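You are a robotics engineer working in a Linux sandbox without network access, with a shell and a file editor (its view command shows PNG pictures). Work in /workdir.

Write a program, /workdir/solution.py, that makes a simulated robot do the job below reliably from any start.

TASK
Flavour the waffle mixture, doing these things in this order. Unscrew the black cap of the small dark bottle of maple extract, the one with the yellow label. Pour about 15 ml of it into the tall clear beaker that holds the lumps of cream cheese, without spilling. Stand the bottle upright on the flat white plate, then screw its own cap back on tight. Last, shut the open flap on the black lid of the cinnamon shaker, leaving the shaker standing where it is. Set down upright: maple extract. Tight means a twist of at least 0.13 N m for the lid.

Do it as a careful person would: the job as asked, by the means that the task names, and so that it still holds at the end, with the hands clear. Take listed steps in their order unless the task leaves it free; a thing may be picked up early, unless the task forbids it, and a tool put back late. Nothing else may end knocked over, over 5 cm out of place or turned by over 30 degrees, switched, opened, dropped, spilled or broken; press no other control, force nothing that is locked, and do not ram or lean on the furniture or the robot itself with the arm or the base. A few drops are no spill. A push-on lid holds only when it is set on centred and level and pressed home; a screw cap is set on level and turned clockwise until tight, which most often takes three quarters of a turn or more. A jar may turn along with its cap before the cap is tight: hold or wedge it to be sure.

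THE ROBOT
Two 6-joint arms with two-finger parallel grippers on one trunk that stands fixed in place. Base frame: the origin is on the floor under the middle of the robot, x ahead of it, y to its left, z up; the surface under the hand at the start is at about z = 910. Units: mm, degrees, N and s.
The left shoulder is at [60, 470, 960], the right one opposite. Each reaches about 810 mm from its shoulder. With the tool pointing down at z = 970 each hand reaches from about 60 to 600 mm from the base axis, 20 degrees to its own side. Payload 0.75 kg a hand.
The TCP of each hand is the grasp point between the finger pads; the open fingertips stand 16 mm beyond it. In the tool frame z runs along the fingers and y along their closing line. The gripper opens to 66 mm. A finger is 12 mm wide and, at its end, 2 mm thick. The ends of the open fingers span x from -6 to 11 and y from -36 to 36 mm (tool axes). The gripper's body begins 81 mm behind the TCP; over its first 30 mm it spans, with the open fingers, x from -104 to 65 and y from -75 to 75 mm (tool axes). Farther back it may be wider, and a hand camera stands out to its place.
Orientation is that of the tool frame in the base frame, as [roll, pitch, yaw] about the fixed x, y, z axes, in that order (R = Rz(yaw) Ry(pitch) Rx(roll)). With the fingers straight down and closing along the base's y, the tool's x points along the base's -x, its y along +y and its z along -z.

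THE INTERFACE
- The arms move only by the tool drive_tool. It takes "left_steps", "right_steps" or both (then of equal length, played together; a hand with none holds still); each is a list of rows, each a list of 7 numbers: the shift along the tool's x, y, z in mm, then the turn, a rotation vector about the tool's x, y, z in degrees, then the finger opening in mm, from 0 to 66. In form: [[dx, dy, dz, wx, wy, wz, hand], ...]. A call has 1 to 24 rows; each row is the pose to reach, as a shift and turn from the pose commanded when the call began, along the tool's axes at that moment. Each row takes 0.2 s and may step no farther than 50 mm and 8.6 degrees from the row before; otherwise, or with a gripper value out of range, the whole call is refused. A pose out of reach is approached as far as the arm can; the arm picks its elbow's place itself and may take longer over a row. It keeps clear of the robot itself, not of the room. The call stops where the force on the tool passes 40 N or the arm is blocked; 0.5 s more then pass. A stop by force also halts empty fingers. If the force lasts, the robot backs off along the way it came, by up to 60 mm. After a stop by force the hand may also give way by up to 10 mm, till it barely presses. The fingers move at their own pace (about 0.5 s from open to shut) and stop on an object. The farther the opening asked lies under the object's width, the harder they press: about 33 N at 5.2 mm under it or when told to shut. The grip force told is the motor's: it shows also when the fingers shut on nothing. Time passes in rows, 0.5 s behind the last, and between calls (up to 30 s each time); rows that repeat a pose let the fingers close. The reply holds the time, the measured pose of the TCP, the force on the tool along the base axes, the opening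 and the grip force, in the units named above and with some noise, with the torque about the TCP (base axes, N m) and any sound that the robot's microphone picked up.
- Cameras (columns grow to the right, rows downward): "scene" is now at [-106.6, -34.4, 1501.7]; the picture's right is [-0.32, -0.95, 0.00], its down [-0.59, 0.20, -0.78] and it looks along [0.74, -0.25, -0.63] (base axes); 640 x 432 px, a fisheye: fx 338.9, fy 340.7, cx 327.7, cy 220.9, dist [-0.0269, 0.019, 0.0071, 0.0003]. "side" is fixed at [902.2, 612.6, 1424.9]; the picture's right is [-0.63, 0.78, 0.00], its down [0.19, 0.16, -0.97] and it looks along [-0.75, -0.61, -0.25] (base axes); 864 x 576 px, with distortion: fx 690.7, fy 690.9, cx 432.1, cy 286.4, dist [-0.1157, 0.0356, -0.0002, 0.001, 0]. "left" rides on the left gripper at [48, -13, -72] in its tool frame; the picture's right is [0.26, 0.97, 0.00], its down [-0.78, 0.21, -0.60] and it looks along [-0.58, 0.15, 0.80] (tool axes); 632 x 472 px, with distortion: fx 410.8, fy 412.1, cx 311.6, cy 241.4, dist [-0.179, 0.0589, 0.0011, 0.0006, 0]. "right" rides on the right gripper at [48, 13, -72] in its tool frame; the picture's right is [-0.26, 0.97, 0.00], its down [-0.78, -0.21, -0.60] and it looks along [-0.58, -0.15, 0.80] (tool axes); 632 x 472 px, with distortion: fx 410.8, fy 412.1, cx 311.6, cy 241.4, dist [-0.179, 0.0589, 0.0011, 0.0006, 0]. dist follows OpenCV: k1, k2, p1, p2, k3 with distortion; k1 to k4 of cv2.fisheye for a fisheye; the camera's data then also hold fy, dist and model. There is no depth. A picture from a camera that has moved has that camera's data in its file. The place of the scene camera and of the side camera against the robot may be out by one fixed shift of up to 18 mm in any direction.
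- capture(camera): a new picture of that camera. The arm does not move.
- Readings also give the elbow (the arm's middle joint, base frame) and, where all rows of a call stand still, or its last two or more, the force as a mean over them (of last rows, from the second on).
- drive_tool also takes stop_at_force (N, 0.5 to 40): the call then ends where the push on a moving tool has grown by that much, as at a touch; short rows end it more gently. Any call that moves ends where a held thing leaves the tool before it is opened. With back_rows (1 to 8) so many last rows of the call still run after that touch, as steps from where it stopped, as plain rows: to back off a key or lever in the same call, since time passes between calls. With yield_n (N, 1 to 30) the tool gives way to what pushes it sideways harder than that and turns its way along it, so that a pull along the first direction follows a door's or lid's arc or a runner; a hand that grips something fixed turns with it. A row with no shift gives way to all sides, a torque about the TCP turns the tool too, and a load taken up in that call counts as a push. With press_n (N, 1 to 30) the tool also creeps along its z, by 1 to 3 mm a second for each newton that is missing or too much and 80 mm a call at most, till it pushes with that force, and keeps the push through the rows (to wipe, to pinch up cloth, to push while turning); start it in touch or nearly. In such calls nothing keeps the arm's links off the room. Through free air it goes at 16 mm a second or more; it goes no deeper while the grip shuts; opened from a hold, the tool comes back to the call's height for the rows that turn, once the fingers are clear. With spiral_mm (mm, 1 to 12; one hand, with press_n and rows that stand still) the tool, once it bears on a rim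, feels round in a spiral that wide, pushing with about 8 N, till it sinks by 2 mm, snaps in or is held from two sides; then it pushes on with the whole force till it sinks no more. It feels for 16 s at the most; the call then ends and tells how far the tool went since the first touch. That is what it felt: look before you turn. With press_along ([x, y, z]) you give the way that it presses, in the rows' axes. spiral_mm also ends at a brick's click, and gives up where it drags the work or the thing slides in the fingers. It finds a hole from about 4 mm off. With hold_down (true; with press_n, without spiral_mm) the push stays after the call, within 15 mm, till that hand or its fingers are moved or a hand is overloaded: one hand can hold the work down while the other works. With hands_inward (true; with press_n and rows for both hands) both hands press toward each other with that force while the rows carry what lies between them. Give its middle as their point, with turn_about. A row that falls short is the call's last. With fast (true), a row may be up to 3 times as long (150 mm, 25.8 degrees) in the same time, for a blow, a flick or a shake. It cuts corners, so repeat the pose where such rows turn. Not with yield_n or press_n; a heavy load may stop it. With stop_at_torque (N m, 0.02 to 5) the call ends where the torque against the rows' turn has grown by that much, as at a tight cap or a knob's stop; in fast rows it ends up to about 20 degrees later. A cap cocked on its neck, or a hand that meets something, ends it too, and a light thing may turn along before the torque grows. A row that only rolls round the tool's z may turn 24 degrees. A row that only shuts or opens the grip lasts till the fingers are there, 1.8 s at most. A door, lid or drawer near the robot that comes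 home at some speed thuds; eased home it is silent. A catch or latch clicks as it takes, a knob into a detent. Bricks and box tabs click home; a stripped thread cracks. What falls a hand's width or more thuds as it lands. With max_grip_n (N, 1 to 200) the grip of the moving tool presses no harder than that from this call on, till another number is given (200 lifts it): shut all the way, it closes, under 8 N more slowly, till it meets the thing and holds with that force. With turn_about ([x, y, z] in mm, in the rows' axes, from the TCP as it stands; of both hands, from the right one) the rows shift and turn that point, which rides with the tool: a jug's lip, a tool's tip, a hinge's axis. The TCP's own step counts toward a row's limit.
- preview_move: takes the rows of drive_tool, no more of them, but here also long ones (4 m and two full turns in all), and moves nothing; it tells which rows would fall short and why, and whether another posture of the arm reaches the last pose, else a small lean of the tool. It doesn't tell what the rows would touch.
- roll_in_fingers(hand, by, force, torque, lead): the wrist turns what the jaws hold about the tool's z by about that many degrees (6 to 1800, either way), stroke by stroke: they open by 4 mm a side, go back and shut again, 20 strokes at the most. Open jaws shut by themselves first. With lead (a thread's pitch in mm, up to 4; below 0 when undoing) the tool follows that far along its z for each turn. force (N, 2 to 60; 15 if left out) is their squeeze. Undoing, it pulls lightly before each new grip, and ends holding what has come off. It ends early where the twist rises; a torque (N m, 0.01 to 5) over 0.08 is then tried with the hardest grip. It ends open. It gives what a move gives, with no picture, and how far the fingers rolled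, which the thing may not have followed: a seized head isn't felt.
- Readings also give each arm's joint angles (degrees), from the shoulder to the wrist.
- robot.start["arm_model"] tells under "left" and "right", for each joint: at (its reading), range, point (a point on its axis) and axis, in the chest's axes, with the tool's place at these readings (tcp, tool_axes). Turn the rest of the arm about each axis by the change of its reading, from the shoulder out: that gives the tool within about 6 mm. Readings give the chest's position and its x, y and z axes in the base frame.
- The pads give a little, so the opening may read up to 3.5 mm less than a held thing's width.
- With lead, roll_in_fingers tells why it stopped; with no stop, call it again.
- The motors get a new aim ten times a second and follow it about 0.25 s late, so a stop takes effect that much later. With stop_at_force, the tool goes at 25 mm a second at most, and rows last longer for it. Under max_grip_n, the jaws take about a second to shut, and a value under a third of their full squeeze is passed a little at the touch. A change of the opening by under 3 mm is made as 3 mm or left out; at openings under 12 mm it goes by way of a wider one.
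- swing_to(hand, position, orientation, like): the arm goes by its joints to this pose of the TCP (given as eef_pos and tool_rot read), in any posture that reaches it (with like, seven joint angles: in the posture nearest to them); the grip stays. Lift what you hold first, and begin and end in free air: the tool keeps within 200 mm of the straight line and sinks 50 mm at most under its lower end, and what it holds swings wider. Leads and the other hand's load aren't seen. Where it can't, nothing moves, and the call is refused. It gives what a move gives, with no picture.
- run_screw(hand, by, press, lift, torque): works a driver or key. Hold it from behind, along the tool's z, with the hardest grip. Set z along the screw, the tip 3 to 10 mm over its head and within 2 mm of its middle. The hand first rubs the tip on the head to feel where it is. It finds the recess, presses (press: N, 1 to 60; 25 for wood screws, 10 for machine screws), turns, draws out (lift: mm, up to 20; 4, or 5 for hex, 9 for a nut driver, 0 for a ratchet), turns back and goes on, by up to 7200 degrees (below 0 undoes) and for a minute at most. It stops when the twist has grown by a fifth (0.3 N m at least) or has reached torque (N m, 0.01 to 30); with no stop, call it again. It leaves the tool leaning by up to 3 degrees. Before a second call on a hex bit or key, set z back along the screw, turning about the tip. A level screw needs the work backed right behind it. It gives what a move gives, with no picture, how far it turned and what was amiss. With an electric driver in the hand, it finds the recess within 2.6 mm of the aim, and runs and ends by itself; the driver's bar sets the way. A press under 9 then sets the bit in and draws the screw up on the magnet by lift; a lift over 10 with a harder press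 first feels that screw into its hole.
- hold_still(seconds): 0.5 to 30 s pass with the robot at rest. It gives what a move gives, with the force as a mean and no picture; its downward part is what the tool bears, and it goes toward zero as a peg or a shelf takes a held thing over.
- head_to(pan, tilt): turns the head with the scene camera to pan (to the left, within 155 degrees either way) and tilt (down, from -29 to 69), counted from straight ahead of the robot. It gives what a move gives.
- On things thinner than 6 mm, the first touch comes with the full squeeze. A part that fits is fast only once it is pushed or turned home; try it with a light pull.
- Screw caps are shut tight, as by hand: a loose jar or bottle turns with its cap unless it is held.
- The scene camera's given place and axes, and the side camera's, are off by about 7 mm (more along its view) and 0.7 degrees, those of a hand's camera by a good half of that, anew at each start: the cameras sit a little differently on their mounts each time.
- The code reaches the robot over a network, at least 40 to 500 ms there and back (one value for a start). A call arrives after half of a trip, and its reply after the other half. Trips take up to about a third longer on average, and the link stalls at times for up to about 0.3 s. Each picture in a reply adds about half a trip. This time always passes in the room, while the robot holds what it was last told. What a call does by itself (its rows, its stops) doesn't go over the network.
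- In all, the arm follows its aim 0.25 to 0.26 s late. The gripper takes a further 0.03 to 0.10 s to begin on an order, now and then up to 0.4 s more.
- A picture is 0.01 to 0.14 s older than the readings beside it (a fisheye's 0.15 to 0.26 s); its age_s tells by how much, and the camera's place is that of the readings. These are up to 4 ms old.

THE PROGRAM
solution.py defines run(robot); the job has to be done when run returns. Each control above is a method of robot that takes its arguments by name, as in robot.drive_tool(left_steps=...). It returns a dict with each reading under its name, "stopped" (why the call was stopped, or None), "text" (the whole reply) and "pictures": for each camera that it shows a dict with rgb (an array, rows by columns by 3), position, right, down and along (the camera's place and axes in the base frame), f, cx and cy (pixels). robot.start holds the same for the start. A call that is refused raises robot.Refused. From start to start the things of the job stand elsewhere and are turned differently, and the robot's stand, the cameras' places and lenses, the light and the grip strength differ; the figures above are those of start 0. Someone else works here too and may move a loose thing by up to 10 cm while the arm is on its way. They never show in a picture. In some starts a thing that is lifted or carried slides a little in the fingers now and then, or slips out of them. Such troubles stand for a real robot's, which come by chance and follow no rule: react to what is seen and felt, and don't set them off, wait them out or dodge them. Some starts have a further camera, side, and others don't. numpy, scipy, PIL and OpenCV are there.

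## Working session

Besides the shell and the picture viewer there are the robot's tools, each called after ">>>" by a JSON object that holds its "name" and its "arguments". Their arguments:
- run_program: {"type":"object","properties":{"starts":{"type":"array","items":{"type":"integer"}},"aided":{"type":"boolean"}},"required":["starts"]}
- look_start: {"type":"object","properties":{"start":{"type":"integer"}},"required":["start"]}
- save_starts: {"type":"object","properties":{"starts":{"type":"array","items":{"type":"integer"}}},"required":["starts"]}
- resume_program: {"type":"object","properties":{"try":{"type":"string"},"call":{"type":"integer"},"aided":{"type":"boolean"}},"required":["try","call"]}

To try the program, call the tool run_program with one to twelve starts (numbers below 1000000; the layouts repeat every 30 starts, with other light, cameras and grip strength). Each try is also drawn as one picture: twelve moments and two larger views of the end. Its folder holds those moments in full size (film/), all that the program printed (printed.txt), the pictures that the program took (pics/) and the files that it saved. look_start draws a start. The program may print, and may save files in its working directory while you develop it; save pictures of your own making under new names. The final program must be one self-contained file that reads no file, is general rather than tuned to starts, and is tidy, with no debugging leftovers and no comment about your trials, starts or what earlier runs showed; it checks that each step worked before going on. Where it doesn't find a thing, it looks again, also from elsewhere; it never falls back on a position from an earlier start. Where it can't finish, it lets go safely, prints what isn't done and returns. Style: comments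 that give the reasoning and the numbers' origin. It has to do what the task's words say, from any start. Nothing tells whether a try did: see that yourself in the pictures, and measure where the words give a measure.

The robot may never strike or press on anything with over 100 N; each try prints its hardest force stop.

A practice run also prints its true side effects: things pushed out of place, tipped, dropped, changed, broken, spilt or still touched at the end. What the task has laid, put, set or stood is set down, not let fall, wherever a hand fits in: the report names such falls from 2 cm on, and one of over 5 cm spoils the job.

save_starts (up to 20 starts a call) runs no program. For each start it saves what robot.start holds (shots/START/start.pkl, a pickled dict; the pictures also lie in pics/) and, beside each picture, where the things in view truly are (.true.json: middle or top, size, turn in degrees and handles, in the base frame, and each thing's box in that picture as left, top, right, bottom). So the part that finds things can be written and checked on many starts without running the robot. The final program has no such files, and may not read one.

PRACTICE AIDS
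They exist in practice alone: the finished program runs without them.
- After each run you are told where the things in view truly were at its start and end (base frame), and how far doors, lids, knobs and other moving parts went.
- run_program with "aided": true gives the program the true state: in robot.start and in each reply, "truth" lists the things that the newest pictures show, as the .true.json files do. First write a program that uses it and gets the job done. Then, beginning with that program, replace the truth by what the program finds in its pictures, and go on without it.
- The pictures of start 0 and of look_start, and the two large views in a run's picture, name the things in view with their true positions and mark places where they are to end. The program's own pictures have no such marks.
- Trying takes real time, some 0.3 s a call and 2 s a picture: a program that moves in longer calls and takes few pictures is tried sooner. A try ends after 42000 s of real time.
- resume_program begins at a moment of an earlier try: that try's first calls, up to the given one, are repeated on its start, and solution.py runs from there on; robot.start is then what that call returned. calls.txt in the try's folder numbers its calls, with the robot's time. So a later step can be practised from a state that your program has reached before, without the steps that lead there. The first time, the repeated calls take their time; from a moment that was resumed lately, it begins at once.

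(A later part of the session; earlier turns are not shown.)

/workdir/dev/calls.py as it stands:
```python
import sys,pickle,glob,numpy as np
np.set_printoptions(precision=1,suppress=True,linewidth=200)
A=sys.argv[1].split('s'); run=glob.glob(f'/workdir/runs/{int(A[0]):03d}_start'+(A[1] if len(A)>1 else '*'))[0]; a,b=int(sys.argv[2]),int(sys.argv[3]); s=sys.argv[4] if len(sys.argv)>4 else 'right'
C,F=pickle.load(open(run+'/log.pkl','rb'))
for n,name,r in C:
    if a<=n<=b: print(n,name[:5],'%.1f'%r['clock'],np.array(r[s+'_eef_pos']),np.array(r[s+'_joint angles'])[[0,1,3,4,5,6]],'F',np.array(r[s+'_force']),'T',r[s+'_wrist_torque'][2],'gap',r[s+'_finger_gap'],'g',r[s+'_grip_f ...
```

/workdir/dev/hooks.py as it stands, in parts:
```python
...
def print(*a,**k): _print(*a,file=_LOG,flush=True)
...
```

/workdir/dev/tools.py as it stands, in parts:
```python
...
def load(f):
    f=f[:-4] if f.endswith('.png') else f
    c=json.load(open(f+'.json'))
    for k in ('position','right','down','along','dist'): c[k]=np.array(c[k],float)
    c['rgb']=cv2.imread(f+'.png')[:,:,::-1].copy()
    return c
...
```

>>> {"name": "run_program", "arguments": {"starts": [30,34,39,40,42,43,44,45], "aided": true}}

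```text
start 30: the program ran to its end; ended at 206 s after 117 calls; force stops 0; side effects: extract is still touched; picture: runs/048_start30/film.png
truly, at the start (base frame, mm): maple extract bottle middle [473.0, -79.0, 955.0], turned -17.0 degrees; mixing beaker middle [375.0, 64.0, 1005.0], turned -117.0 degrees; side plate middle [350.0, -232.0, 920.0], turned 100.0 degrees; cinnamon shaker flap middle [379.0, 180.0, 1055.0], turned to 88.0 degrees (shut 0.0, open 110.0); tongs middle [514.0, -431.0, 925.0], turned -90.0 degrees; cinnamon shaker cap middle [380.0, 180.0, 1029.0], turned -90.0 degrees; cereal bowl middle [564.0, 377.0, 962.0], turned -90.0 degrees; cinnamon shaker middle [380.0, 180.0, 972.0], turned -90.0 degrees; stick blender middle [575.0, -341.0, 940.0], turned -90.0 degrees; blender button middle [575.0, -232.0, 969.0], slid to -0.0 (shut 0.0, open 3.0); cream cheese slice middle [363.0, 70.0, 971.0]
truly, at the end (base frame, mm): maple extract bottle middle [129.0, -36.0, 1142.0], turned -64.0 degrees; mixing beaker middle [375.0, 64.0, 1005.0], turned -117.0 degrees; side plate middle [350.0, -232.0, 920.0], turned 100.0 degrees; cinnamon shaker flap middle [379.0, 180.0, 1055.0], turned to 88.0 degrees (shut 0.0, open 110.0); lid middle [408.0, -649.0, 919.0], turned -2.0 degrees; paper towel middle [640.0, -638.0, 911.0], its own corners [[503.0, -568.0, 911.0], [508.0, -718.0, 911.0], [777.0, -708.0, 911.0], [772.0, -558.0, 911.0]], 100% lying open; right gadget drawer middle [447.0, -699.0, 758.0], slid to 0.0 (shut 0.0, open 360.0); tongs middle [514.0, -431.0, 925.0], turned -90.0 degrees; cream cheese slice middle [363.0, 70.0, 971.0]; cream cheese lump middle [377.0, 67.0, 939.0]; cinnamon shaker cap middle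 [380.0, 180.0, 1029.0], turned -90.0 degrees; cinnamon shaker middle [380.0, 180.0, 972.0], turned -90.0 degrees; stick blender middle [575.0, -341.0, 940.0], turned -90.0 degrees; sweetener bottle cap middle [518.0, -15.0, 917.0], turned -90.0 degrees; steel mixing bowl middle [815.0, -810.0, 960.0], turned -90.0 degrees; left gadget drawer middle [447.0, -293.0, 758.0], slid to 0.0 (shut 0.0, open 360.0)
truly, parts that move: cinnamon shaker flap turns from 0 (shut) to 110 (open) degrees: 88 at the start, 88 to 88 on the way, 88 at the end; blender button slides from 0 (shut) to 3 (open) mm: -0 at the start, -0 to -0 on the way, -0 at the end; left gadget drawer slides from 0 (shut) to 360 (open) mm: 0 at the start, 0 to 0 on the way, 0 at the end; right gadget drawer slides from 0 (shut) to 360 (open) mm: 0 at the start, 0 to 0 on the way, 0 at the end; cutlery drawer slides from 0 (shut) to 360 (open) mm: 0 at the start, 0 to 0 on the way, 0 at the end
list()}")
<run_path>.Trouble: the left hand cannot reach [859.0, -88.0, 1175.0]

start 34: the program ran to its end; ended at 185 s after 121 calls; force stops 0; side effects: extract tipped; spilled 32 ml or g; extract is still touched; something was spilt; picture: runs/048_start34/film.png
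truly, at the start (base frame, mm): maple extract bottle middle [296.0, -269.0, 955.0], turned 83.0 degrees; mixing beaker middle [340.0, -63.0, 1005.0], turned -180.0 degrees; side plate middle [345.0, -424.0, 920.0], turned -66.0 degrees; cinnamon shaker flap middle [379.0, 130.0, 1055.0], turned to 88.0 degrees (shut 0.0, open 110.0); lid middle [296.0, -269.0, 995.0], turned 83.0 degrees; tongs middle [514.0, -481.0, 925.0], turned -90.0 degrees; cereal bowl middle [564.0, 327.0, 962.0], turned -90.0 degrees; cinnamon shaker cap middle [380.0, 130.0, 1029.0], turned -90.0 degrees; stick blender middle [575.0, -391.0, 940.0], turned -90.0 degrees; blender button middle [575.0, -282.0, 969.0], slid to -0.0 (shut 0.0, open 3.0); cinnamon shaker middle [380.0, 130.0, 972.0], turned -90.0 degrees; left gadget drawer middle [447.0, -343.0, 758.0], slid to 0.0 (shut 0.0, open 360.0)
truly, at the end (base frame, mm): maple extract bottle middle [102.0, -31.0, 1091.0], turned 146.0 degrees; mixing beaker middle [340.0, -63.0, 1005.0], turned -180.0 degrees; side plate middle [366.0, -373.0, 920.0], turned -66.0 degrees; cinnamon shaker flap middle [379.0, 130.0, 1055.0], turned to 88.0 degrees (shut 0.0, open 110.0); cream cheese slice middle [340.0, -49.0, 971.0]; cream cheese lump middle [344.0, -63.0, 939.0]; tongs middle [514.0, -481.0, 925.0], turned -90.0 degrees; lid middle [393.0, -671.0, 919.0], turned 95.0 degrees; cinnamon shaker cap middle [380.0, 130.0, 1029.0], turned -90.0 degrees; cinnamon shaker middle [380.0, 130.0, 972.0], turned -90.0 degrees; stick blender middle [575.0, -391.0, 940.0], turned -90.0 degrees; blender button middle [575.0, -282.0, 969.0], slid to -0.0 (shut 0.0, open 3.0); left gadget drawer middle [447.0, -343.0, 758.0], slid to 0.0 (shut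 0.0, open 360.0)
truly, parts that move: cinnamon shaker flap turns from 0 (shut) to 110 (open) degrees: 88 at the start, 88 to 88 on the way, 88 at the end; blender button slides from 0 (shut) to 3 (open) mm: -0 at the start, -0 to -0 on the way, -0 at the end; left gadget drawer slides from 0 (shut) to 360 (open) mm: 0 at the start, 0 to 0 on the way, 0 at the end; cutlery drawer slides from 0 (shut) to 360 (open) mm: 0 at the start, 0 to 0 on the way, 0 at the end; right gadget drawer slides from 0 (shut) to 360 (open) mm: 0 at the start, 0 to 0 on the way, 0 at the end

start 39: the program ran to its end; ended at 95 s after 65 calls; force stops 0; side effects: extract tipped; picture: runs/048_start39/film.png
truly, at the start (base frame, mm): maple extract bottle middle [475.0, -138.0, 955.0], turned 114.0 degrees; mixing beaker middle [500.0, 18.0, 1005.0], turned 178.0 degrees; side plate middle [376.0, -448.0, 920.0], turned 40.0 degrees; cinnamon shaker flap middle [429.0, 130.0, 1055.0], turned to 88.0 degrees (shut 0.0, open 110.0); tongs middle [564.0, -481.0, 925.0], turned -90.0 degrees; cinnamon shaker cap middle [430.0, 130.0, 1029.0], turned -90.0 degrees; cereal bowl middle [614.0, 327.0, 962.0], turned -90.0 degrees; lid middle [475.0, -138.0, 995.0], turned 114.0 degrees; cinnamon shaker middle [430.0, 130.0, 972.0], turned -90.0 degrees; stick blender middle [625.0, -391.0, 940.0], turned -90.0 degrees; blender button middle [625.0, -282.0, 969.0], slid to -0.0 (shut 0.0, open 3.0)
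truly, at the end (base frame, mm): maple extract bottle middle [389.0, -611.0, 930.0], turned -8.0 degrees; mixing beaker middle [500.0, 18.0, 1005.0], turned 178.0 degrees; side plate middle [377.0, -449.0, 920.0], turned 40.0 degrees; cinnamon shaker flap middle [429.0, 130.0, 1055.0], turned to 88.0 degrees (shut 0.0, open 110.0); lid middle [383.0, -651.0, 930.0], turned -8.0 degrees; tongs middle [564.0, -481.0, 925.0], turned -90.0 degrees; cinnamon shaker cap middle [430.0, 130.0, 1029.0], turned -90.0 degrees; cereal bowl middle [614.0, 327.0, 962.0], turned -90.0 degrees; cinnamon shaker middle [430.0, 130.0, 972.0], turned -90.0 degrees; blender button middle [625.0, -282.0, 969.0], slid to -0.0 (shut 0.0, open 3.0); stick blender middle [625.0, -391.0, 940.0], turned -90.0 degrees
truly, parts that move: cinnamon shaker flap turns from 0 (shut) to 110 (open) degrees: 88 at the start, 88 to 88 on the way, 88 at the end; blender button slides from 0 (shut) to 3 (open) mm: -0 at the start, -0 to -0 on the way, -0 at the end; left gadget drawer slides from 0 (shut) to 360 (open) mm: 0 at the start, 0 to 0 on the way, 0 at the end; right gadget drawer slides from 0 (shut) to 360 (open) mm: 0 at the start, 0 to 0 on the way, 0 at the end
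ch to take the bottle")
<run_path>.Trouble: no room or reach to take the bottle

start 40: the program ran to its end; ended at 277 s after 169 calls; force stops 0; side effects: extract tipped; spilled 36 ml or g; extract is still touched; something was spilt; picture: runs/048_start40/film.png
truly, at the start (base frame, mm): maple extract bottle middle [368.0, -5.0, 955.0], turned 11.0 degrees; mixing beaker middle [474.0, -24.0, 1005.0], turned -24.0 degrees; side plate middle [414.0, -222.0, 920.0], turned -115.0 degrees; cinnamon shaker flap middle [429.0, 130.0, 1055.0], turned to 88.0 degrees (shut 0.0, open 110.0); tongs middle [564.0, -481.0, 925.0], turned -90.0 degrees; cinnamon shaker cap middle [430.0, 130.0, 1029.0], turned -90.0 degrees; cereal bowl middle [614.0, 327.0, 962.0], turned -90.0 degrees; cinnamon shaker middle [430.0, 130.0, 972.0], turned -90.0 degrees; stick blender middle [625.0, -391.0, 940.0], turned -90.0 degrees; blender button middle [625.0, -282.0, 969.0], slid to -0.0 (shut 0.0, open 3.0)
truly, at the end (base frame, mm): maple extract bottle middle [101.0, -30.0, 1078.0], turned 174.0 degrees; mixing beaker middle [474.0, -24.0, 1005.0], turned -24.0 degrees; side plate middle [414.0, -222.0, 920.0], turned -115.0 degrees; cinnamon shaker flap middle [429.0, 130.0, 1055.0], turned to 88.0 degrees (shut 0.0, open 110.0); lid middle [388.0, -400.0, 919.0], turned 107.0 degrees; tongs middle [564.0, -481.0, 925.0], turned -90.0 degrees; cinnamon shaker cap middle [430.0, 130.0, 1029.0], turned -90.0 degrees; cream cheese slice middle [467.0, -38.0, 971.0]; cinnamon shaker middle [430.0, 130.0, 972.0], turned -90.0 degrees; cream cheese lump middle [470.0, -23.0, 939.0]; stick blender middle [625.0, -391.0, 940.0], turned -90.0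 degrees; blender button middle [625.0, -282.0, 969.0], slid to -0.0 (shut 0.0, open 3.0)
truly, parts that move: cinnamon shaker flap turns from 0 (shut) to 110 (open) degrees: 88 at the start, 88 to 88 on the way, 88 at the end; blender button slides from 0 (shut) to 3 (open) mm: -0 at the start, -0 to -0 on the way, -0 at the end; cutlery drawer slides from 0 (shut) to 360 (open) mm: 0 at the start, 0 to 0 on the way, 0 at the end; left gadget drawer slides from 0 (shut) to 360 (open) mm: 0 at the start, 0 to 0 on the way, 0 at the end; right gadget drawer slides from 0 (shut) to 360 (open) mm: 0 at the start, 0 to 0 on the way, 0 at the end

start 42: the program ran to its end; ended at 292 s after 150 calls; force stops 0; side effects: extract tipped; spilled 40 ml or g; extract is still touched; something was spilt; picture: runs/048_start42/film.png
truly, at the start (base frame, mm): maple extract bottle middle [498.0, -167.0, 955.0], turned -158.0 degrees; mixing beaker middle [479.0, -65.0, 1005.0], turned 83.0 degrees; side plate middle [410.0, -331.0, 920.0], turned -4.0 degrees; cinnamon shaker flap middle [429.0, 130.0, 1055.0], turned to 88.0 degrees (shut 0.0, open 110.0); tongs middle [564.0, -481.0, 925.0], turned -90.0 degrees; cinnamon shaker cap middle [430.0, 130.0, 1029.0], turned -90.0 degrees; lid middle [498.0, -167.0, 995.0], turned -158.0 degrees; cereal bowl middle [614.0, 327.0, 962.0], turned -90.0 degrees; cinnamon shaker middle [430.0, 130.0, 972.0], turned -90.0 degrees; stick blender middle [625.0, -391.0, 940.0], turned -90.0 degrees; blender button middle [625.0, -282.0, 969.0], slid to -0.0 (shut 0.0, open 3.0)
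truly, at the end (base frame, mm): maple extract bottle middle [125.0, -42.0, 1077.0], turned 87.0 degrees; mixing beaker middle [479.0, -65.0, 1005.0], turned 83.0 degrees; side plate middle [410.0, -331.0, 920.0], turned -4.0 degrees; cinnamon shaker flap middle [429.0, 130.0, 1055.0], turned to 88.0 degrees (shut 0.0, open 110.0); lid middle [440.0, -561.0, 919.0], turned 165.0 degrees; tongs middle [564.0, -481.0, 925.0], turned -90.0 degrees; cinnamon shaker cap middle [430.0, 130.0, 1029.0], turned -90.0 degrees; cinnamon shaker middle [430.0, 130.0, 972.0], turned -90.0 degrees; cream cheese lump middle [479.0, -69.0, 939.0]; cream cheese slice middle [494.0, -67.0, 971.0]; stick blender middle [625.0, -391.0, 940.0], turned -90.0 degrees; blender button middle [625.0, -282.0, 969.0], slid to -0.0 (shut 0.0, open 3.0)
truly, parts that move: cinnamon shaker flap turns from 0 (shut) to 110 (open) degrees: 88 at the start, 88 to 88 on the way, 88 at the end; blender button slides from 0 (shut) to 3 (open) mm: -0 at the start, -0 to -0 on the way, -0 at the end; left gadget drawer slides from 0 (shut) to 360 (open) mm: 0 at the start, 0 to 0 on the way, 0 at the end; right gadget drawer slides from 0 (shut) to 360 (open) mm: 0 at the start, 0 to 0 on the way, 0 at the end

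start 43: the program ran to its end; ended at 175 s after 115 calls; force stops 0; side effects: extract tipped; spilled 30 ml or g; extract is still touched; something was spilt; picture: runs/048_start43/film.png
truly, at the start (base frame, mm): maple extract bottle middle [299.0, -184.0, 955.0], turned 91.0 degrees; mixing beaker middle [370.0, -47.0, 1005.0], turned -70.0 degrees; side plate middle [347.0, -331.0, 920.0], turned 28.0 degrees; cinnamon shaker flap middle [379.0, 130.0, 1055.0], turned to 88.0 degrees (shut 0.0, open 110.0); tongs middle [514.0, -481.0, 925.0], turned -90.0 degrees; lid middle [299.0, -184.0, 995.0], turned 91.0 degrees; cereal bowl middle [564.0, 327.0, 962.0], turned -90.0 degrees; cinnamon shaker cap middle [380.0, 130.0, 1029.0], turned -90.0 degrees; stick blender middle [575.0, -391.0, 940.0], turned -90.0 degrees; blender button middle [575.0, -282.0, 969.0], slid to -0.0 (shut 0.0, open 3.0); cinnamon shaker middle [380.0, 130.0, 972.0], turned -90.0 degrees; left gadget drawer middle [447.0, -343.0, 758.0], slid to 0.0 (shut 0.0, open 360.0)
truly, at the end (base frame, mm): maple extract bottle middle [119.0, -41.0, 1097.0], turned 106.0 degrees; mixing beaker middle [370.0, -47.0, 1005.0], turned -70.0 degrees; side plate middle [347.0, -331.0, 920.0], turned 28.0 degrees; cinnamon shaker flap middle [379.0, 130.0, 1055.0], turned to 88.0 degrees (shut 0.0, open 110.0); cream cheese slice middle [357.0, -51.0, 971.0]; cream cheese lump middle [369.0, -43.0, 939.0]; cinnamon shaker cap middle [380.0, 130.0, 1029.0], turned -90.0 degrees; tongs middle [514.0, -481.0, 925.0], turned -90.0 degrees; lid middle [378.0, -679.0, 919.0], turned 126.0 degrees; cinnamon shaker middle [380.0, 130.0, 972.0], turned -90.0 degrees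; stick blender middle [575.0, -391.0, 940.0], turned -90.0 degrees; blender button middle [575.0, -282.0, 969.0], slid to -0.0 (shut 0.0, open 3.0); sweetener bottle cap middle [518.0, -65.0, 917.0], turned -90.0 degrees
truly, parts that move: cinnamon shaker flap turns from 0 (shut) to 110 (open) degrees: 88 at the start, 88 to 88 on the way, 88 at the end; blender button slides from 0 (shut) to 3 (open) mm: -0 at the start, -0 to -0 on the way, -0 at the end; left gadget drawer slides from 0 (shut) to 360 (open) mm: 0 at the start, 0 to 0 on the way, 0 at the end; cutlery drawer slides from 0 (shut) to 360 (open) mm: 0 at the start, 0 to 0 on the way, 0 at the end; right gadget drawer slides from 0 (shut) to 360 (open) mm: 0 at the start, 0 to 0 on the way, 0 at the end

start 44: the program ran to its end; ended at 186 s after 119 calls; force stops 0; side effects: extract tipped; spilled 29 ml or g; extract is still touched; something was spilt; picture: runs/048_start44/film.png
truly, at the start (base frame, mm): maple extract bottle middle [419.0, -144.0, 955.0], turned -23.0 degrees; mixing beaker middle [382.0, 33.0, 1005.0], turned -138.0 degrees; side plate middle [400.0, -334.0, 920.0], turned -30.0 degrees; cinnamon shaker flap middle [429.0, 180.0, 1055.0], turned to 88.0 degrees (shut 0.0, open 110.0); cinnamon shaker cap middle [430.0, 180.0, 1029.0], turned -90.0 degrees; tongs middle [564.0, -431.0, 925.0], turned -90.0 degrees; cinnamon shaker middle [430.0, 180.0, 972.0], turned -90.0 degrees; lid middle [419.0, -144.0, 995.0], turned -23.0 degrees; cereal bowl middle [614.0, 377.0, 962.0], turned -90.0 degrees; stick blender middle [625.0, -341.0, 940.0], turned -90.0 degrees; blender button middle [625.0, -232.0, 969.0], slid to -0.0 (shut 0.0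, open 3.0)
truly, at the end (base frame, mm): maple extract bottle middle [109.0, -36.0, 1088.0], turned -99.0 degrees; mixing beaker middle [382.0, 33.0, 1005.0], turned -138.0 degrees; side plate middle [400.0, -334.0, 920.0], turned -30.0 degrees; cinnamon shaker flap middle [429.0, 180.0, 1055.0], turned to 88.0 degrees (shut 0.0, open 110.0); lid middle [435.0, -573.0, 919.0], turned -8.0 degrees; cream cheese slice middle [373.0, 44.0, 971.0]; cream cheese lump middle [385.0, 36.0, 939.0]; tongs middle [564.0, -431.0, 925.0], turned -90.0 degrees; cinnamon shaker cap middle [430.0, 180.0, 1029.0], turned -90.0 degrees; cinnamon shaker middle [430.0, 180.0, 972.0], turned -90.0 degrees; stick blender middle [625.0, -341.0, 940.0], turned -90.0 degrees; blender button middle [625.0, -232.0, 969.0], slid to -0.0 (shut 0.0, open 3.0)
truly, parts that move: cinnamon shaker flap turns from 0 (shut) to 110 (open) degrees: 88 at the start, 88 to 88 on the way, 88 at the end; blender button slides from 0 (shut) to 3 (open) mm: -0 at the start, -0 to -0 on the way, -0 at the end; left gadget drawer slides from 0 (shut) to 360 (open) mm: 0 at the start, 0 to 0 on the way, 0 at the end; right gadget drawer slides from 0 (shut) to 360 (open) mm: 0 at the start, 0 to 0 on the way, 0 at the end; cutlery drawer slides from 0 (shut) to 360 (open) mm: 0 at the start, 0 to 0 on the way, 0 at the end

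start 45: the program ran to its end; ended at 237 s after 155 calls; force stops 0; side effects: extract tipped; spilled 35 ml or g; extract is still touched; something was spilt; picture: runs/048_start45/film.png
truly, at the start (base frame, mm): maple extract bottle middle [540.0, -167.0, 955.0], turned 131.0 degrees; mixing beaker middle [403.0, -79.0, 1005.0], turned 164.0 degrees; side plate middle [460.0, -373.0, 920.0], turned -148.0 degrees; cinnamon shaker flap middle [479.0, 80.0, 1055.0], turned to 88.0 degrees (shut 0.0, open 110.0); tongs middle [614.0, -531.0, 925.0], turned -90.0 degrees; lid middle [540.0, -167.0, 995.0], turned 131.0 degrees; blender button middle [675.0, -332.0, 969.0], slid to -0.0 (shut 0.0, open 3.0); cinnamon shaker cap middle [480.0, 80.0, 1029.0], turned -90.0 degrees; stick blender middle [675.0, -441.0, 940.0], turned -90.0 degrees
truly, at the end (base frame, mm): maple extract bottle middle [97.0, -34.0, 1068.0], turned 153.0 degrees; mixing beaker middle [403.0, -79.0, 1005.0], turned 164.0 degrees; side plate middle [460.0, -373.0, 920.0], turned -148.0 degrees; cinnamon shaker flap middle [479.0, 80.0, 1055.0], turned to 88.0 degrees (shut 0.0, open 110.0); lid middle [431.0, -575.0, 919.0], turned 111.0 degrees; cream cheese slice middle [408.0, -65.0, 971.0]; cream cheese lump middle [407.0, -80.0, 939.0]; tongs middle [614.0, -531.0, 925.0], turned -90.0 degrees; cinnamon shaker cap middle [480.0, 80.0, 1029.0], turned -90.0 degrees; cinnamon shaker middle [480.0, 80.0, 972.0], turned -90.0 degrees; blender button middle [675.0, -332.0, 969.0], slid to -0.0 (shut 0.0, open 3.0); stick blender middle [675.0, -441.0, 940.0], turned -90.0 degrees
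truly, parts that move: cinnamon shaker flap turns from 0 (shut) to 110 (open) degrees: 88 at the start, 88 to 88 on the way, 88 at the end; blender button slides from 0 (shut) to 3 (open) mm: -0 at the start, -0 to -0 on the way, -0 at the end; left gadget drawer slides from 0 (shut) to 360 (open) mm: 0 at the start, 0 to 0 on the way, 0 at the end; right gadget drawer slides from 0 (shut) to 360 (open) mm: 0 at the start, 0 to 0 on the way, 0 at the end; cutlery drawer slides from 0 (shut) to 360 (open) mm: 0 at the start, 0 to 0 on the way, 0 at the end
```

```bash
cd /workdir; cat runs/048_start39/log.txt | cut -c1-200; python3 dev/calls.py 48s39 17 50
```

```text
   way (75, 0, 0, 45.0) cpu 0.6 bias [0. 0. 0.]
   find (7, 'right') CAPPED 0.72 [ 468.8 -135.3  912.6] d [-21.7  -1.5   2.6] lean [ 2.3 -3.9]
   way (75, 0, 0, 45.0) cpu 0.2 bias [ -8.1 -23.6   0. ]
   find (10, 'right') CAPPED 0.72 [ 482.8 -156.8  911.9] d [0.9 0.5 1.9] lean [0.1 0.2]
   way (75, 0, 0, 45.0) cpu 0.2 bias [ -6.7 -21.8   0. ]
   find (12, 'right') CAPPED 0.63 [ 481.3 -153.8  912.5] d [-2.2  1.8  0.2] lean [-0.5 -0.5]
   find (15, 'right') CAPPED 0.62 [ 479.2 -154.3  911. ] d [ 0.1  1.7 -0.7] lean [-0.5 -0.3]
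   fingers 0 16 right [ 478.3 -157.7  955.9] q [36.7 24.3 77.2  0.  63.9 -0.2] lead [-0.1 -0.1 -0.6  0.3 -0.2 -0.3] gap 38.5 F [-12.3, -9.1, -0.7] T -0.04
   find (19, 'right') LABELLED 0.80 [ 453.6 -174.5 1003.2] d [ 1.8 -1.4 10.6] lean [-0.7 -0.4]
   load slid -0.5 [10.3  0.1 43.7] [-14.3  -0.3 -55.5] maple  [451.0, -157.0, 1047.0] y115.0 t1 | rel 0
   lower 35 True [ 389.  -655.4  985. ] by [  0.9   0.2 -32. ] 
   fingers 66 36 right [ 389.3 -654.9  950.6] q [-29.6  -1.6 114.7   0.7  52.2   0.3] lead [ 0.1  0.2  0.3 -0.4 -0.1  0.2] gap 66.0 F [-4.6, 0.9, 1.1] T -0.01
   stood [ 391.7 -655.4  908.1]
   way (90, 0, 0, 45.0) cpu 0.0 bias [-12.9 -21.7   0. ]
   find (41, 'right') CAPPED 0.60 [ 385.8 -657.2  909.2] d [-12.7   8.   -0.8] lean [ 1.5 -0.2]
   way (90, 0, 0, 45.0) cpu 0.0 bias [-16.6 -14.9   0. ]
   find (43, 'right') CAPPED 0.65 [ 395.1 -657.8  910.8] d [0.2 0.6 1.2] lean [-0.1  0.4]
   find (45, 'right') CAPPED 0.63 [ 395.8 -655.8  910.3] d [ 0.9  0.2 -0.5] lean [-0.4  0.3]
   fingers 0 46 right [ 393.6 -653.8  953. ] q [-28.8   7.8 100.9  -0.   72.1   0.3] lead [-0.1  0.   0.5 -0.2 -0.4 -0.3] gap 38.2 F [2.5, -1.2, 8.1] T 0.07
   find (49, 'right') LABELLED 0.67 [ 395.1 -655.1 1004.5] d [-0.5  1.2 14.1] lean [-1.6  1.3]
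   load slid -4.1 [-0.6  0.6 38.5] [  1.9   0.1 -57.3] maple  [402.0, -647.0, 1046.0] y48.0 t1 | rel 0
   STOP 50 stopped in row 8 (right hand): the held thing left the tool; the commanded pose is now the measured one
   fingers 66 51 right [ 371.  -508.8 1057.4] q [ -7.   -8.9 100.5  -0.2  88.1  16.1] lead [-0.   0.  -0.   0.   0.1 -0. ] gap 66.0 F [-0.6, 0.2, 0.2] T -0.02
FAIL fetch_bottle [('fetch_bottle', 1053), ('pick_bottle', 974), ('close_in', 914), ('_cg2', 1672), ('choose_grasp', 907)] <run_path>.Trouble: no room or reach to take the bottle
    62 left [ 300.6  470.  1158. ] q [  0.2 -19.2  90.8  -0.2 108.9  -0. ] lead [-0.2 -0.   0.   0.2  0.  -0.1] gap 66.0 F [-0.1, 0.4, 0.6] T -0.05
    62 right [ 294.2 -468.3 1166.2] q [  0.6 -21.   90.6  -0.2 109.    0.7] lead [-0.6 -0.1 -0.5  0.2  0.2 -0.9] gap 66.0 F [3.6, -1.2, -2.6] T -0.02
17 drive 33.0 [ 473.5 -146.4  974.1] [36.5 23.1 76.   4.6 64.7 -0.9] F [ -2.9   0.  -10.7] T -0.06 gap 38.5 g 33.0
18 drive 34.9 [ 447.1 -160.1 1050. ] [37.1 15.6 72.8  4.1 74.8  0.1] F [ -0.4  -0.9 -10.4] T 0.02 gap 38.5 g 32.5
20 drive 40.9 [ 400.2 -645.3 1052.4] [-29.8  -6.2 100.3   5.2  69.6  -0.1] F [15.  -8.   4.7] T 0.01 gap 38.5 g 33.1
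22 drive 44.1 [ 400.2 -646.6  987.1] [-29.8  -3.8 110.3   5.4  57.4   0. ] F [ 2.5 -1.3  5.8] T 0.01 gap 38.5 g 33.5
23 drive 44.9 [ 400.4 -647.   982.5] [-29.8  -3.5 110.8   5.4  56.5   0. ] F [ 1.2 -1.8  6.4] T 0.04 gap 38.5 g 32.9
24 drive 45.7 [ 400.5 -647.1  979.9] [-29.8  -3.3 111.2   5.4  55.9   0. ] F [ 2.1 -3.   5.7] T 0.0 gap 38.5 g 33.3
25 drive 46.5 [ 400.7 -647.2  976.5] [-29.8  -3.1 111.5   5.4  55.4   0. ] F [ 1.7 -2.   6.8] T 0.03 gap 38.5 g 33.2
26 drive 47.3 [ 400.6 -647.2  973.5] [-29.8  -2.9 111.9   5.4  54.9   0. ] F [ 1.8 -1.2  6.7] T 0.01 gap 38.5 g 33.1
27 drive 48.1 [ 400.7 -647.4  970.1] [-29.8  -2.7 112.4   5.4  54.2   0. ] F [ 1.9 -1.5  6. ] T -0.01 gap 38.5 g 32.6
28 drive 48.9 [ 400.7 -647.5  967.1] [-29.8  -2.4 112.7   5.4  53.6  -0.1] F [ 2.4 -0.8  7. ] T 0.03 gap 38.5 g 32.7
29 drive 49.7 [ 400.  -646.9  964.4] [-29.8  -2.4 113.2   5.4  53.1  -0.2] F [ 2.4 -0.6  6.7] T 0.04 gap 38.5 g 33.2
30 drive 50.5 [ 400.  -647.1  961.4] [-29.8  -2.3 113.7   5.5  52.3   0. ] F [ 3.3 -1.7  7. ] T 0.11 gap 38.5 g 32.5
31 drive 51.2 [ 399.7 -647.1  958.3] [-29.8  -2.  114.    5.5  51.8   0. ] F [ 1.7 -0.6  7.3] T 0.09 gap 38.5 g 32.8
32 drive 52.0 [ 399.3 -646.8  955.4] [-29.8  -2.  114.6   5.5  51.2   0. ] F [ 2.9 -0.2  6.6] T 0.08 gap 38.5 g 33.4
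33 drive 52.8 [ 399.9 -647.3  955.5] [-29.8  -2.  114.7   5.5  50.8   0. ] F [ 2.2 -0.8 10.1] T -0.02 gap 38.5 g 33.5
34 drive 53.6 [ 400.5 -647.4  955.1] [-29.7  -2.  114.8   5.5  50.4   0. ] F [ 2.  -2.2 14.2] T 0.0 gap 38.5 g 32.9
35 drive 54.4 [ 400.5 -647.4  955.1] [-29.7  -2.  114.8   5.5  50.4   0. ] F [-5.7  2.   4.2] T -0.03 gap 38.5 g 33.2
36 drive 55.8 [ 400.  -647.   952.6] [-29.6  -1.7 114.8   5.3  50.7   0.3] F [-4.6  0.9  1.1] T -0.01 gap 66.0 g 0.0
37 drive 58.2 [ 379.2 -632.8 1045.8] [-29.9 -10.9 106.6   5.6  67.6   0.7] F [ 1.7  0.4 -9.5] T -0.08 gap 66.0 g 0.0
39 drive 61.2 [ 386.7 -638.5 1051.3] [-29.8   0.5  91.3   4.7  86.7  -0.3] F [-12.6   8.2  -8.3] T -0.03 gap 66.0 g 0.2
42 drive 65.2 [ 395.1 -642.9 1001.7] [-29.3   3.8  96.6   3.8  78.9  -0.1] F [ 2.6 -2.1  7.1] T 0.01 gap 66.0 g 0.0
44 drive 67.3 [ 401.6 -645.5  955.1] [-29.1   7.6 100.9   3.8  71.3  -0.1] F [ 1.8 -2.4  6.9] T 0.05 gap 66.0 g 0.1
46 drive 69.7 [ 401.7 -645.   953.3] [-28.8   7.8 101.    3.5  71.3   0.3] F [ 2.5 -1.2  8.1] T 0.07 gap 38.2 g 33.3
47 drive 71.1 [ 401.2 -648.4  969.8] [-29.5   7.3  98.4   3.8  74.7  -0.5] F [  0.    1.  -10.5] T -0.03 gap 38.2 g 33.4
48 drive 72.9 [ 402.6 -645.7 1043.4] [-28.8   4.4  87.9   3.2  86.9   0. ] F [ -1.1  -0.5 -10.5] T -0.04 gap 38.2 g 32.9
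50 drive 77.0 [ 375.1 -497.  1057.7] [ -7.   -8.9 100.4   3.4  87.4  16.1] F [-2.5  0.8 -1.2] T 0.01 gap 0.0 g 24.1
```

```bash
cd /workdir && python3 - <<'E'
import pickle,numpy as np
np.set_printoptions(precision=1,suppress=True)
C,F=pickle.load(open('runs/048_start30/log.pkl','rb'))
for f in F:
    if f[0][1]=='scene' and f[1]=='BEAKER': print(f[0],f[1],f[3],round(f[5],2))
E
tail -8 runs/048_start30/log.txt | cut -c1-200; ls runs/048_start30/pics | grep scene.png
```

```text
(3, 'scene') BEAKER [369.8  57.5 909.9] 0.22
(6, 'scene') BEAKER [369.8  57.5 909.9] 0.27
(9, 'scene') BEAKER [521.5  24.8 910. ] 0.24
(12, 'scene') BEAKER [370.6  57.6 909.9] 0.47
(13, 'scene') BEAKER [370.3  57.6 909.9] 0.55
(30, 'scene') BEAKER [370.7  57.8 909.9] 0.42
(47, 'scene') BEAKER [370.5  57.7 909.9] 0.55
(95, 'scene') BEAKER [370.6  57.6 909.9] 0.63
(114, 'scene') BEAKER [ 798.7 -155.7  910. ] 0.54
== unscrew call 91 t 166.1 real 41 maple  [131.0, -35.0, 1034.0] y-68.0 t2 | lid [131.0, -34.0, 1098.0] y-101.0 t2 | rel -33
   lower 110 True [ 402.8 -637.1  956.4] by [  0.1   1.6 -29.4] 
   fingers 66 111 right [ 397.1 -647.5  928. ] q [-27.2   8.7 104.8  -1.2  66.   -0. ] lead [ 1.3  0.6  0.7  1.2 -0.7  0.7] gap 64.3 F [-3.1, -9.0, 14.5] T 0.22
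   stood [ 403.1 -635.5  911. ]
== park_cap call 112 t 199.5 real 54 maple  [131.0, -35.0, 1036.0] y-68.0 t2 | lid [408.0, -649.0, 919.0] y-2.0 t0 | rel 66
FAIL pour [('pour', 1211), ('line_up', 1142), ('travel', 848), ('needed', 573)] <run_path>.Trouble: the left hand cannot reach [859.0, -88.0, 1175.0]
    114 left [ 123.6  -52.8 1124.7] q [ 82.2  -0.  116.9  -5.1 -26.9   2.3] lead [ 0.1 -2.2 -1.   0.   0.1 -0. ] gap 33.4 F [0.2, -1.0, -10.8] T 0.03
    114 right [ 397.3 -642.6 1018. ] q [-26.8   3.8  93.4  -0.6  82.3  -0.6] lead [-0.  -1.4 -0.5 -0.3 -0.   0.2] gap 66.0 F [0.8, -0.1, -8.1] T 0.0
000_scene.png
003_scene.png
006_scene.png
009_scene.png
012_scene.png
013_scene.png
016_scene.png
020_scene.png
035_scene.png
056_scene.png
058_scene.png
061_scene.png
114_scene.png
135_scene.png
136_scene.png
```

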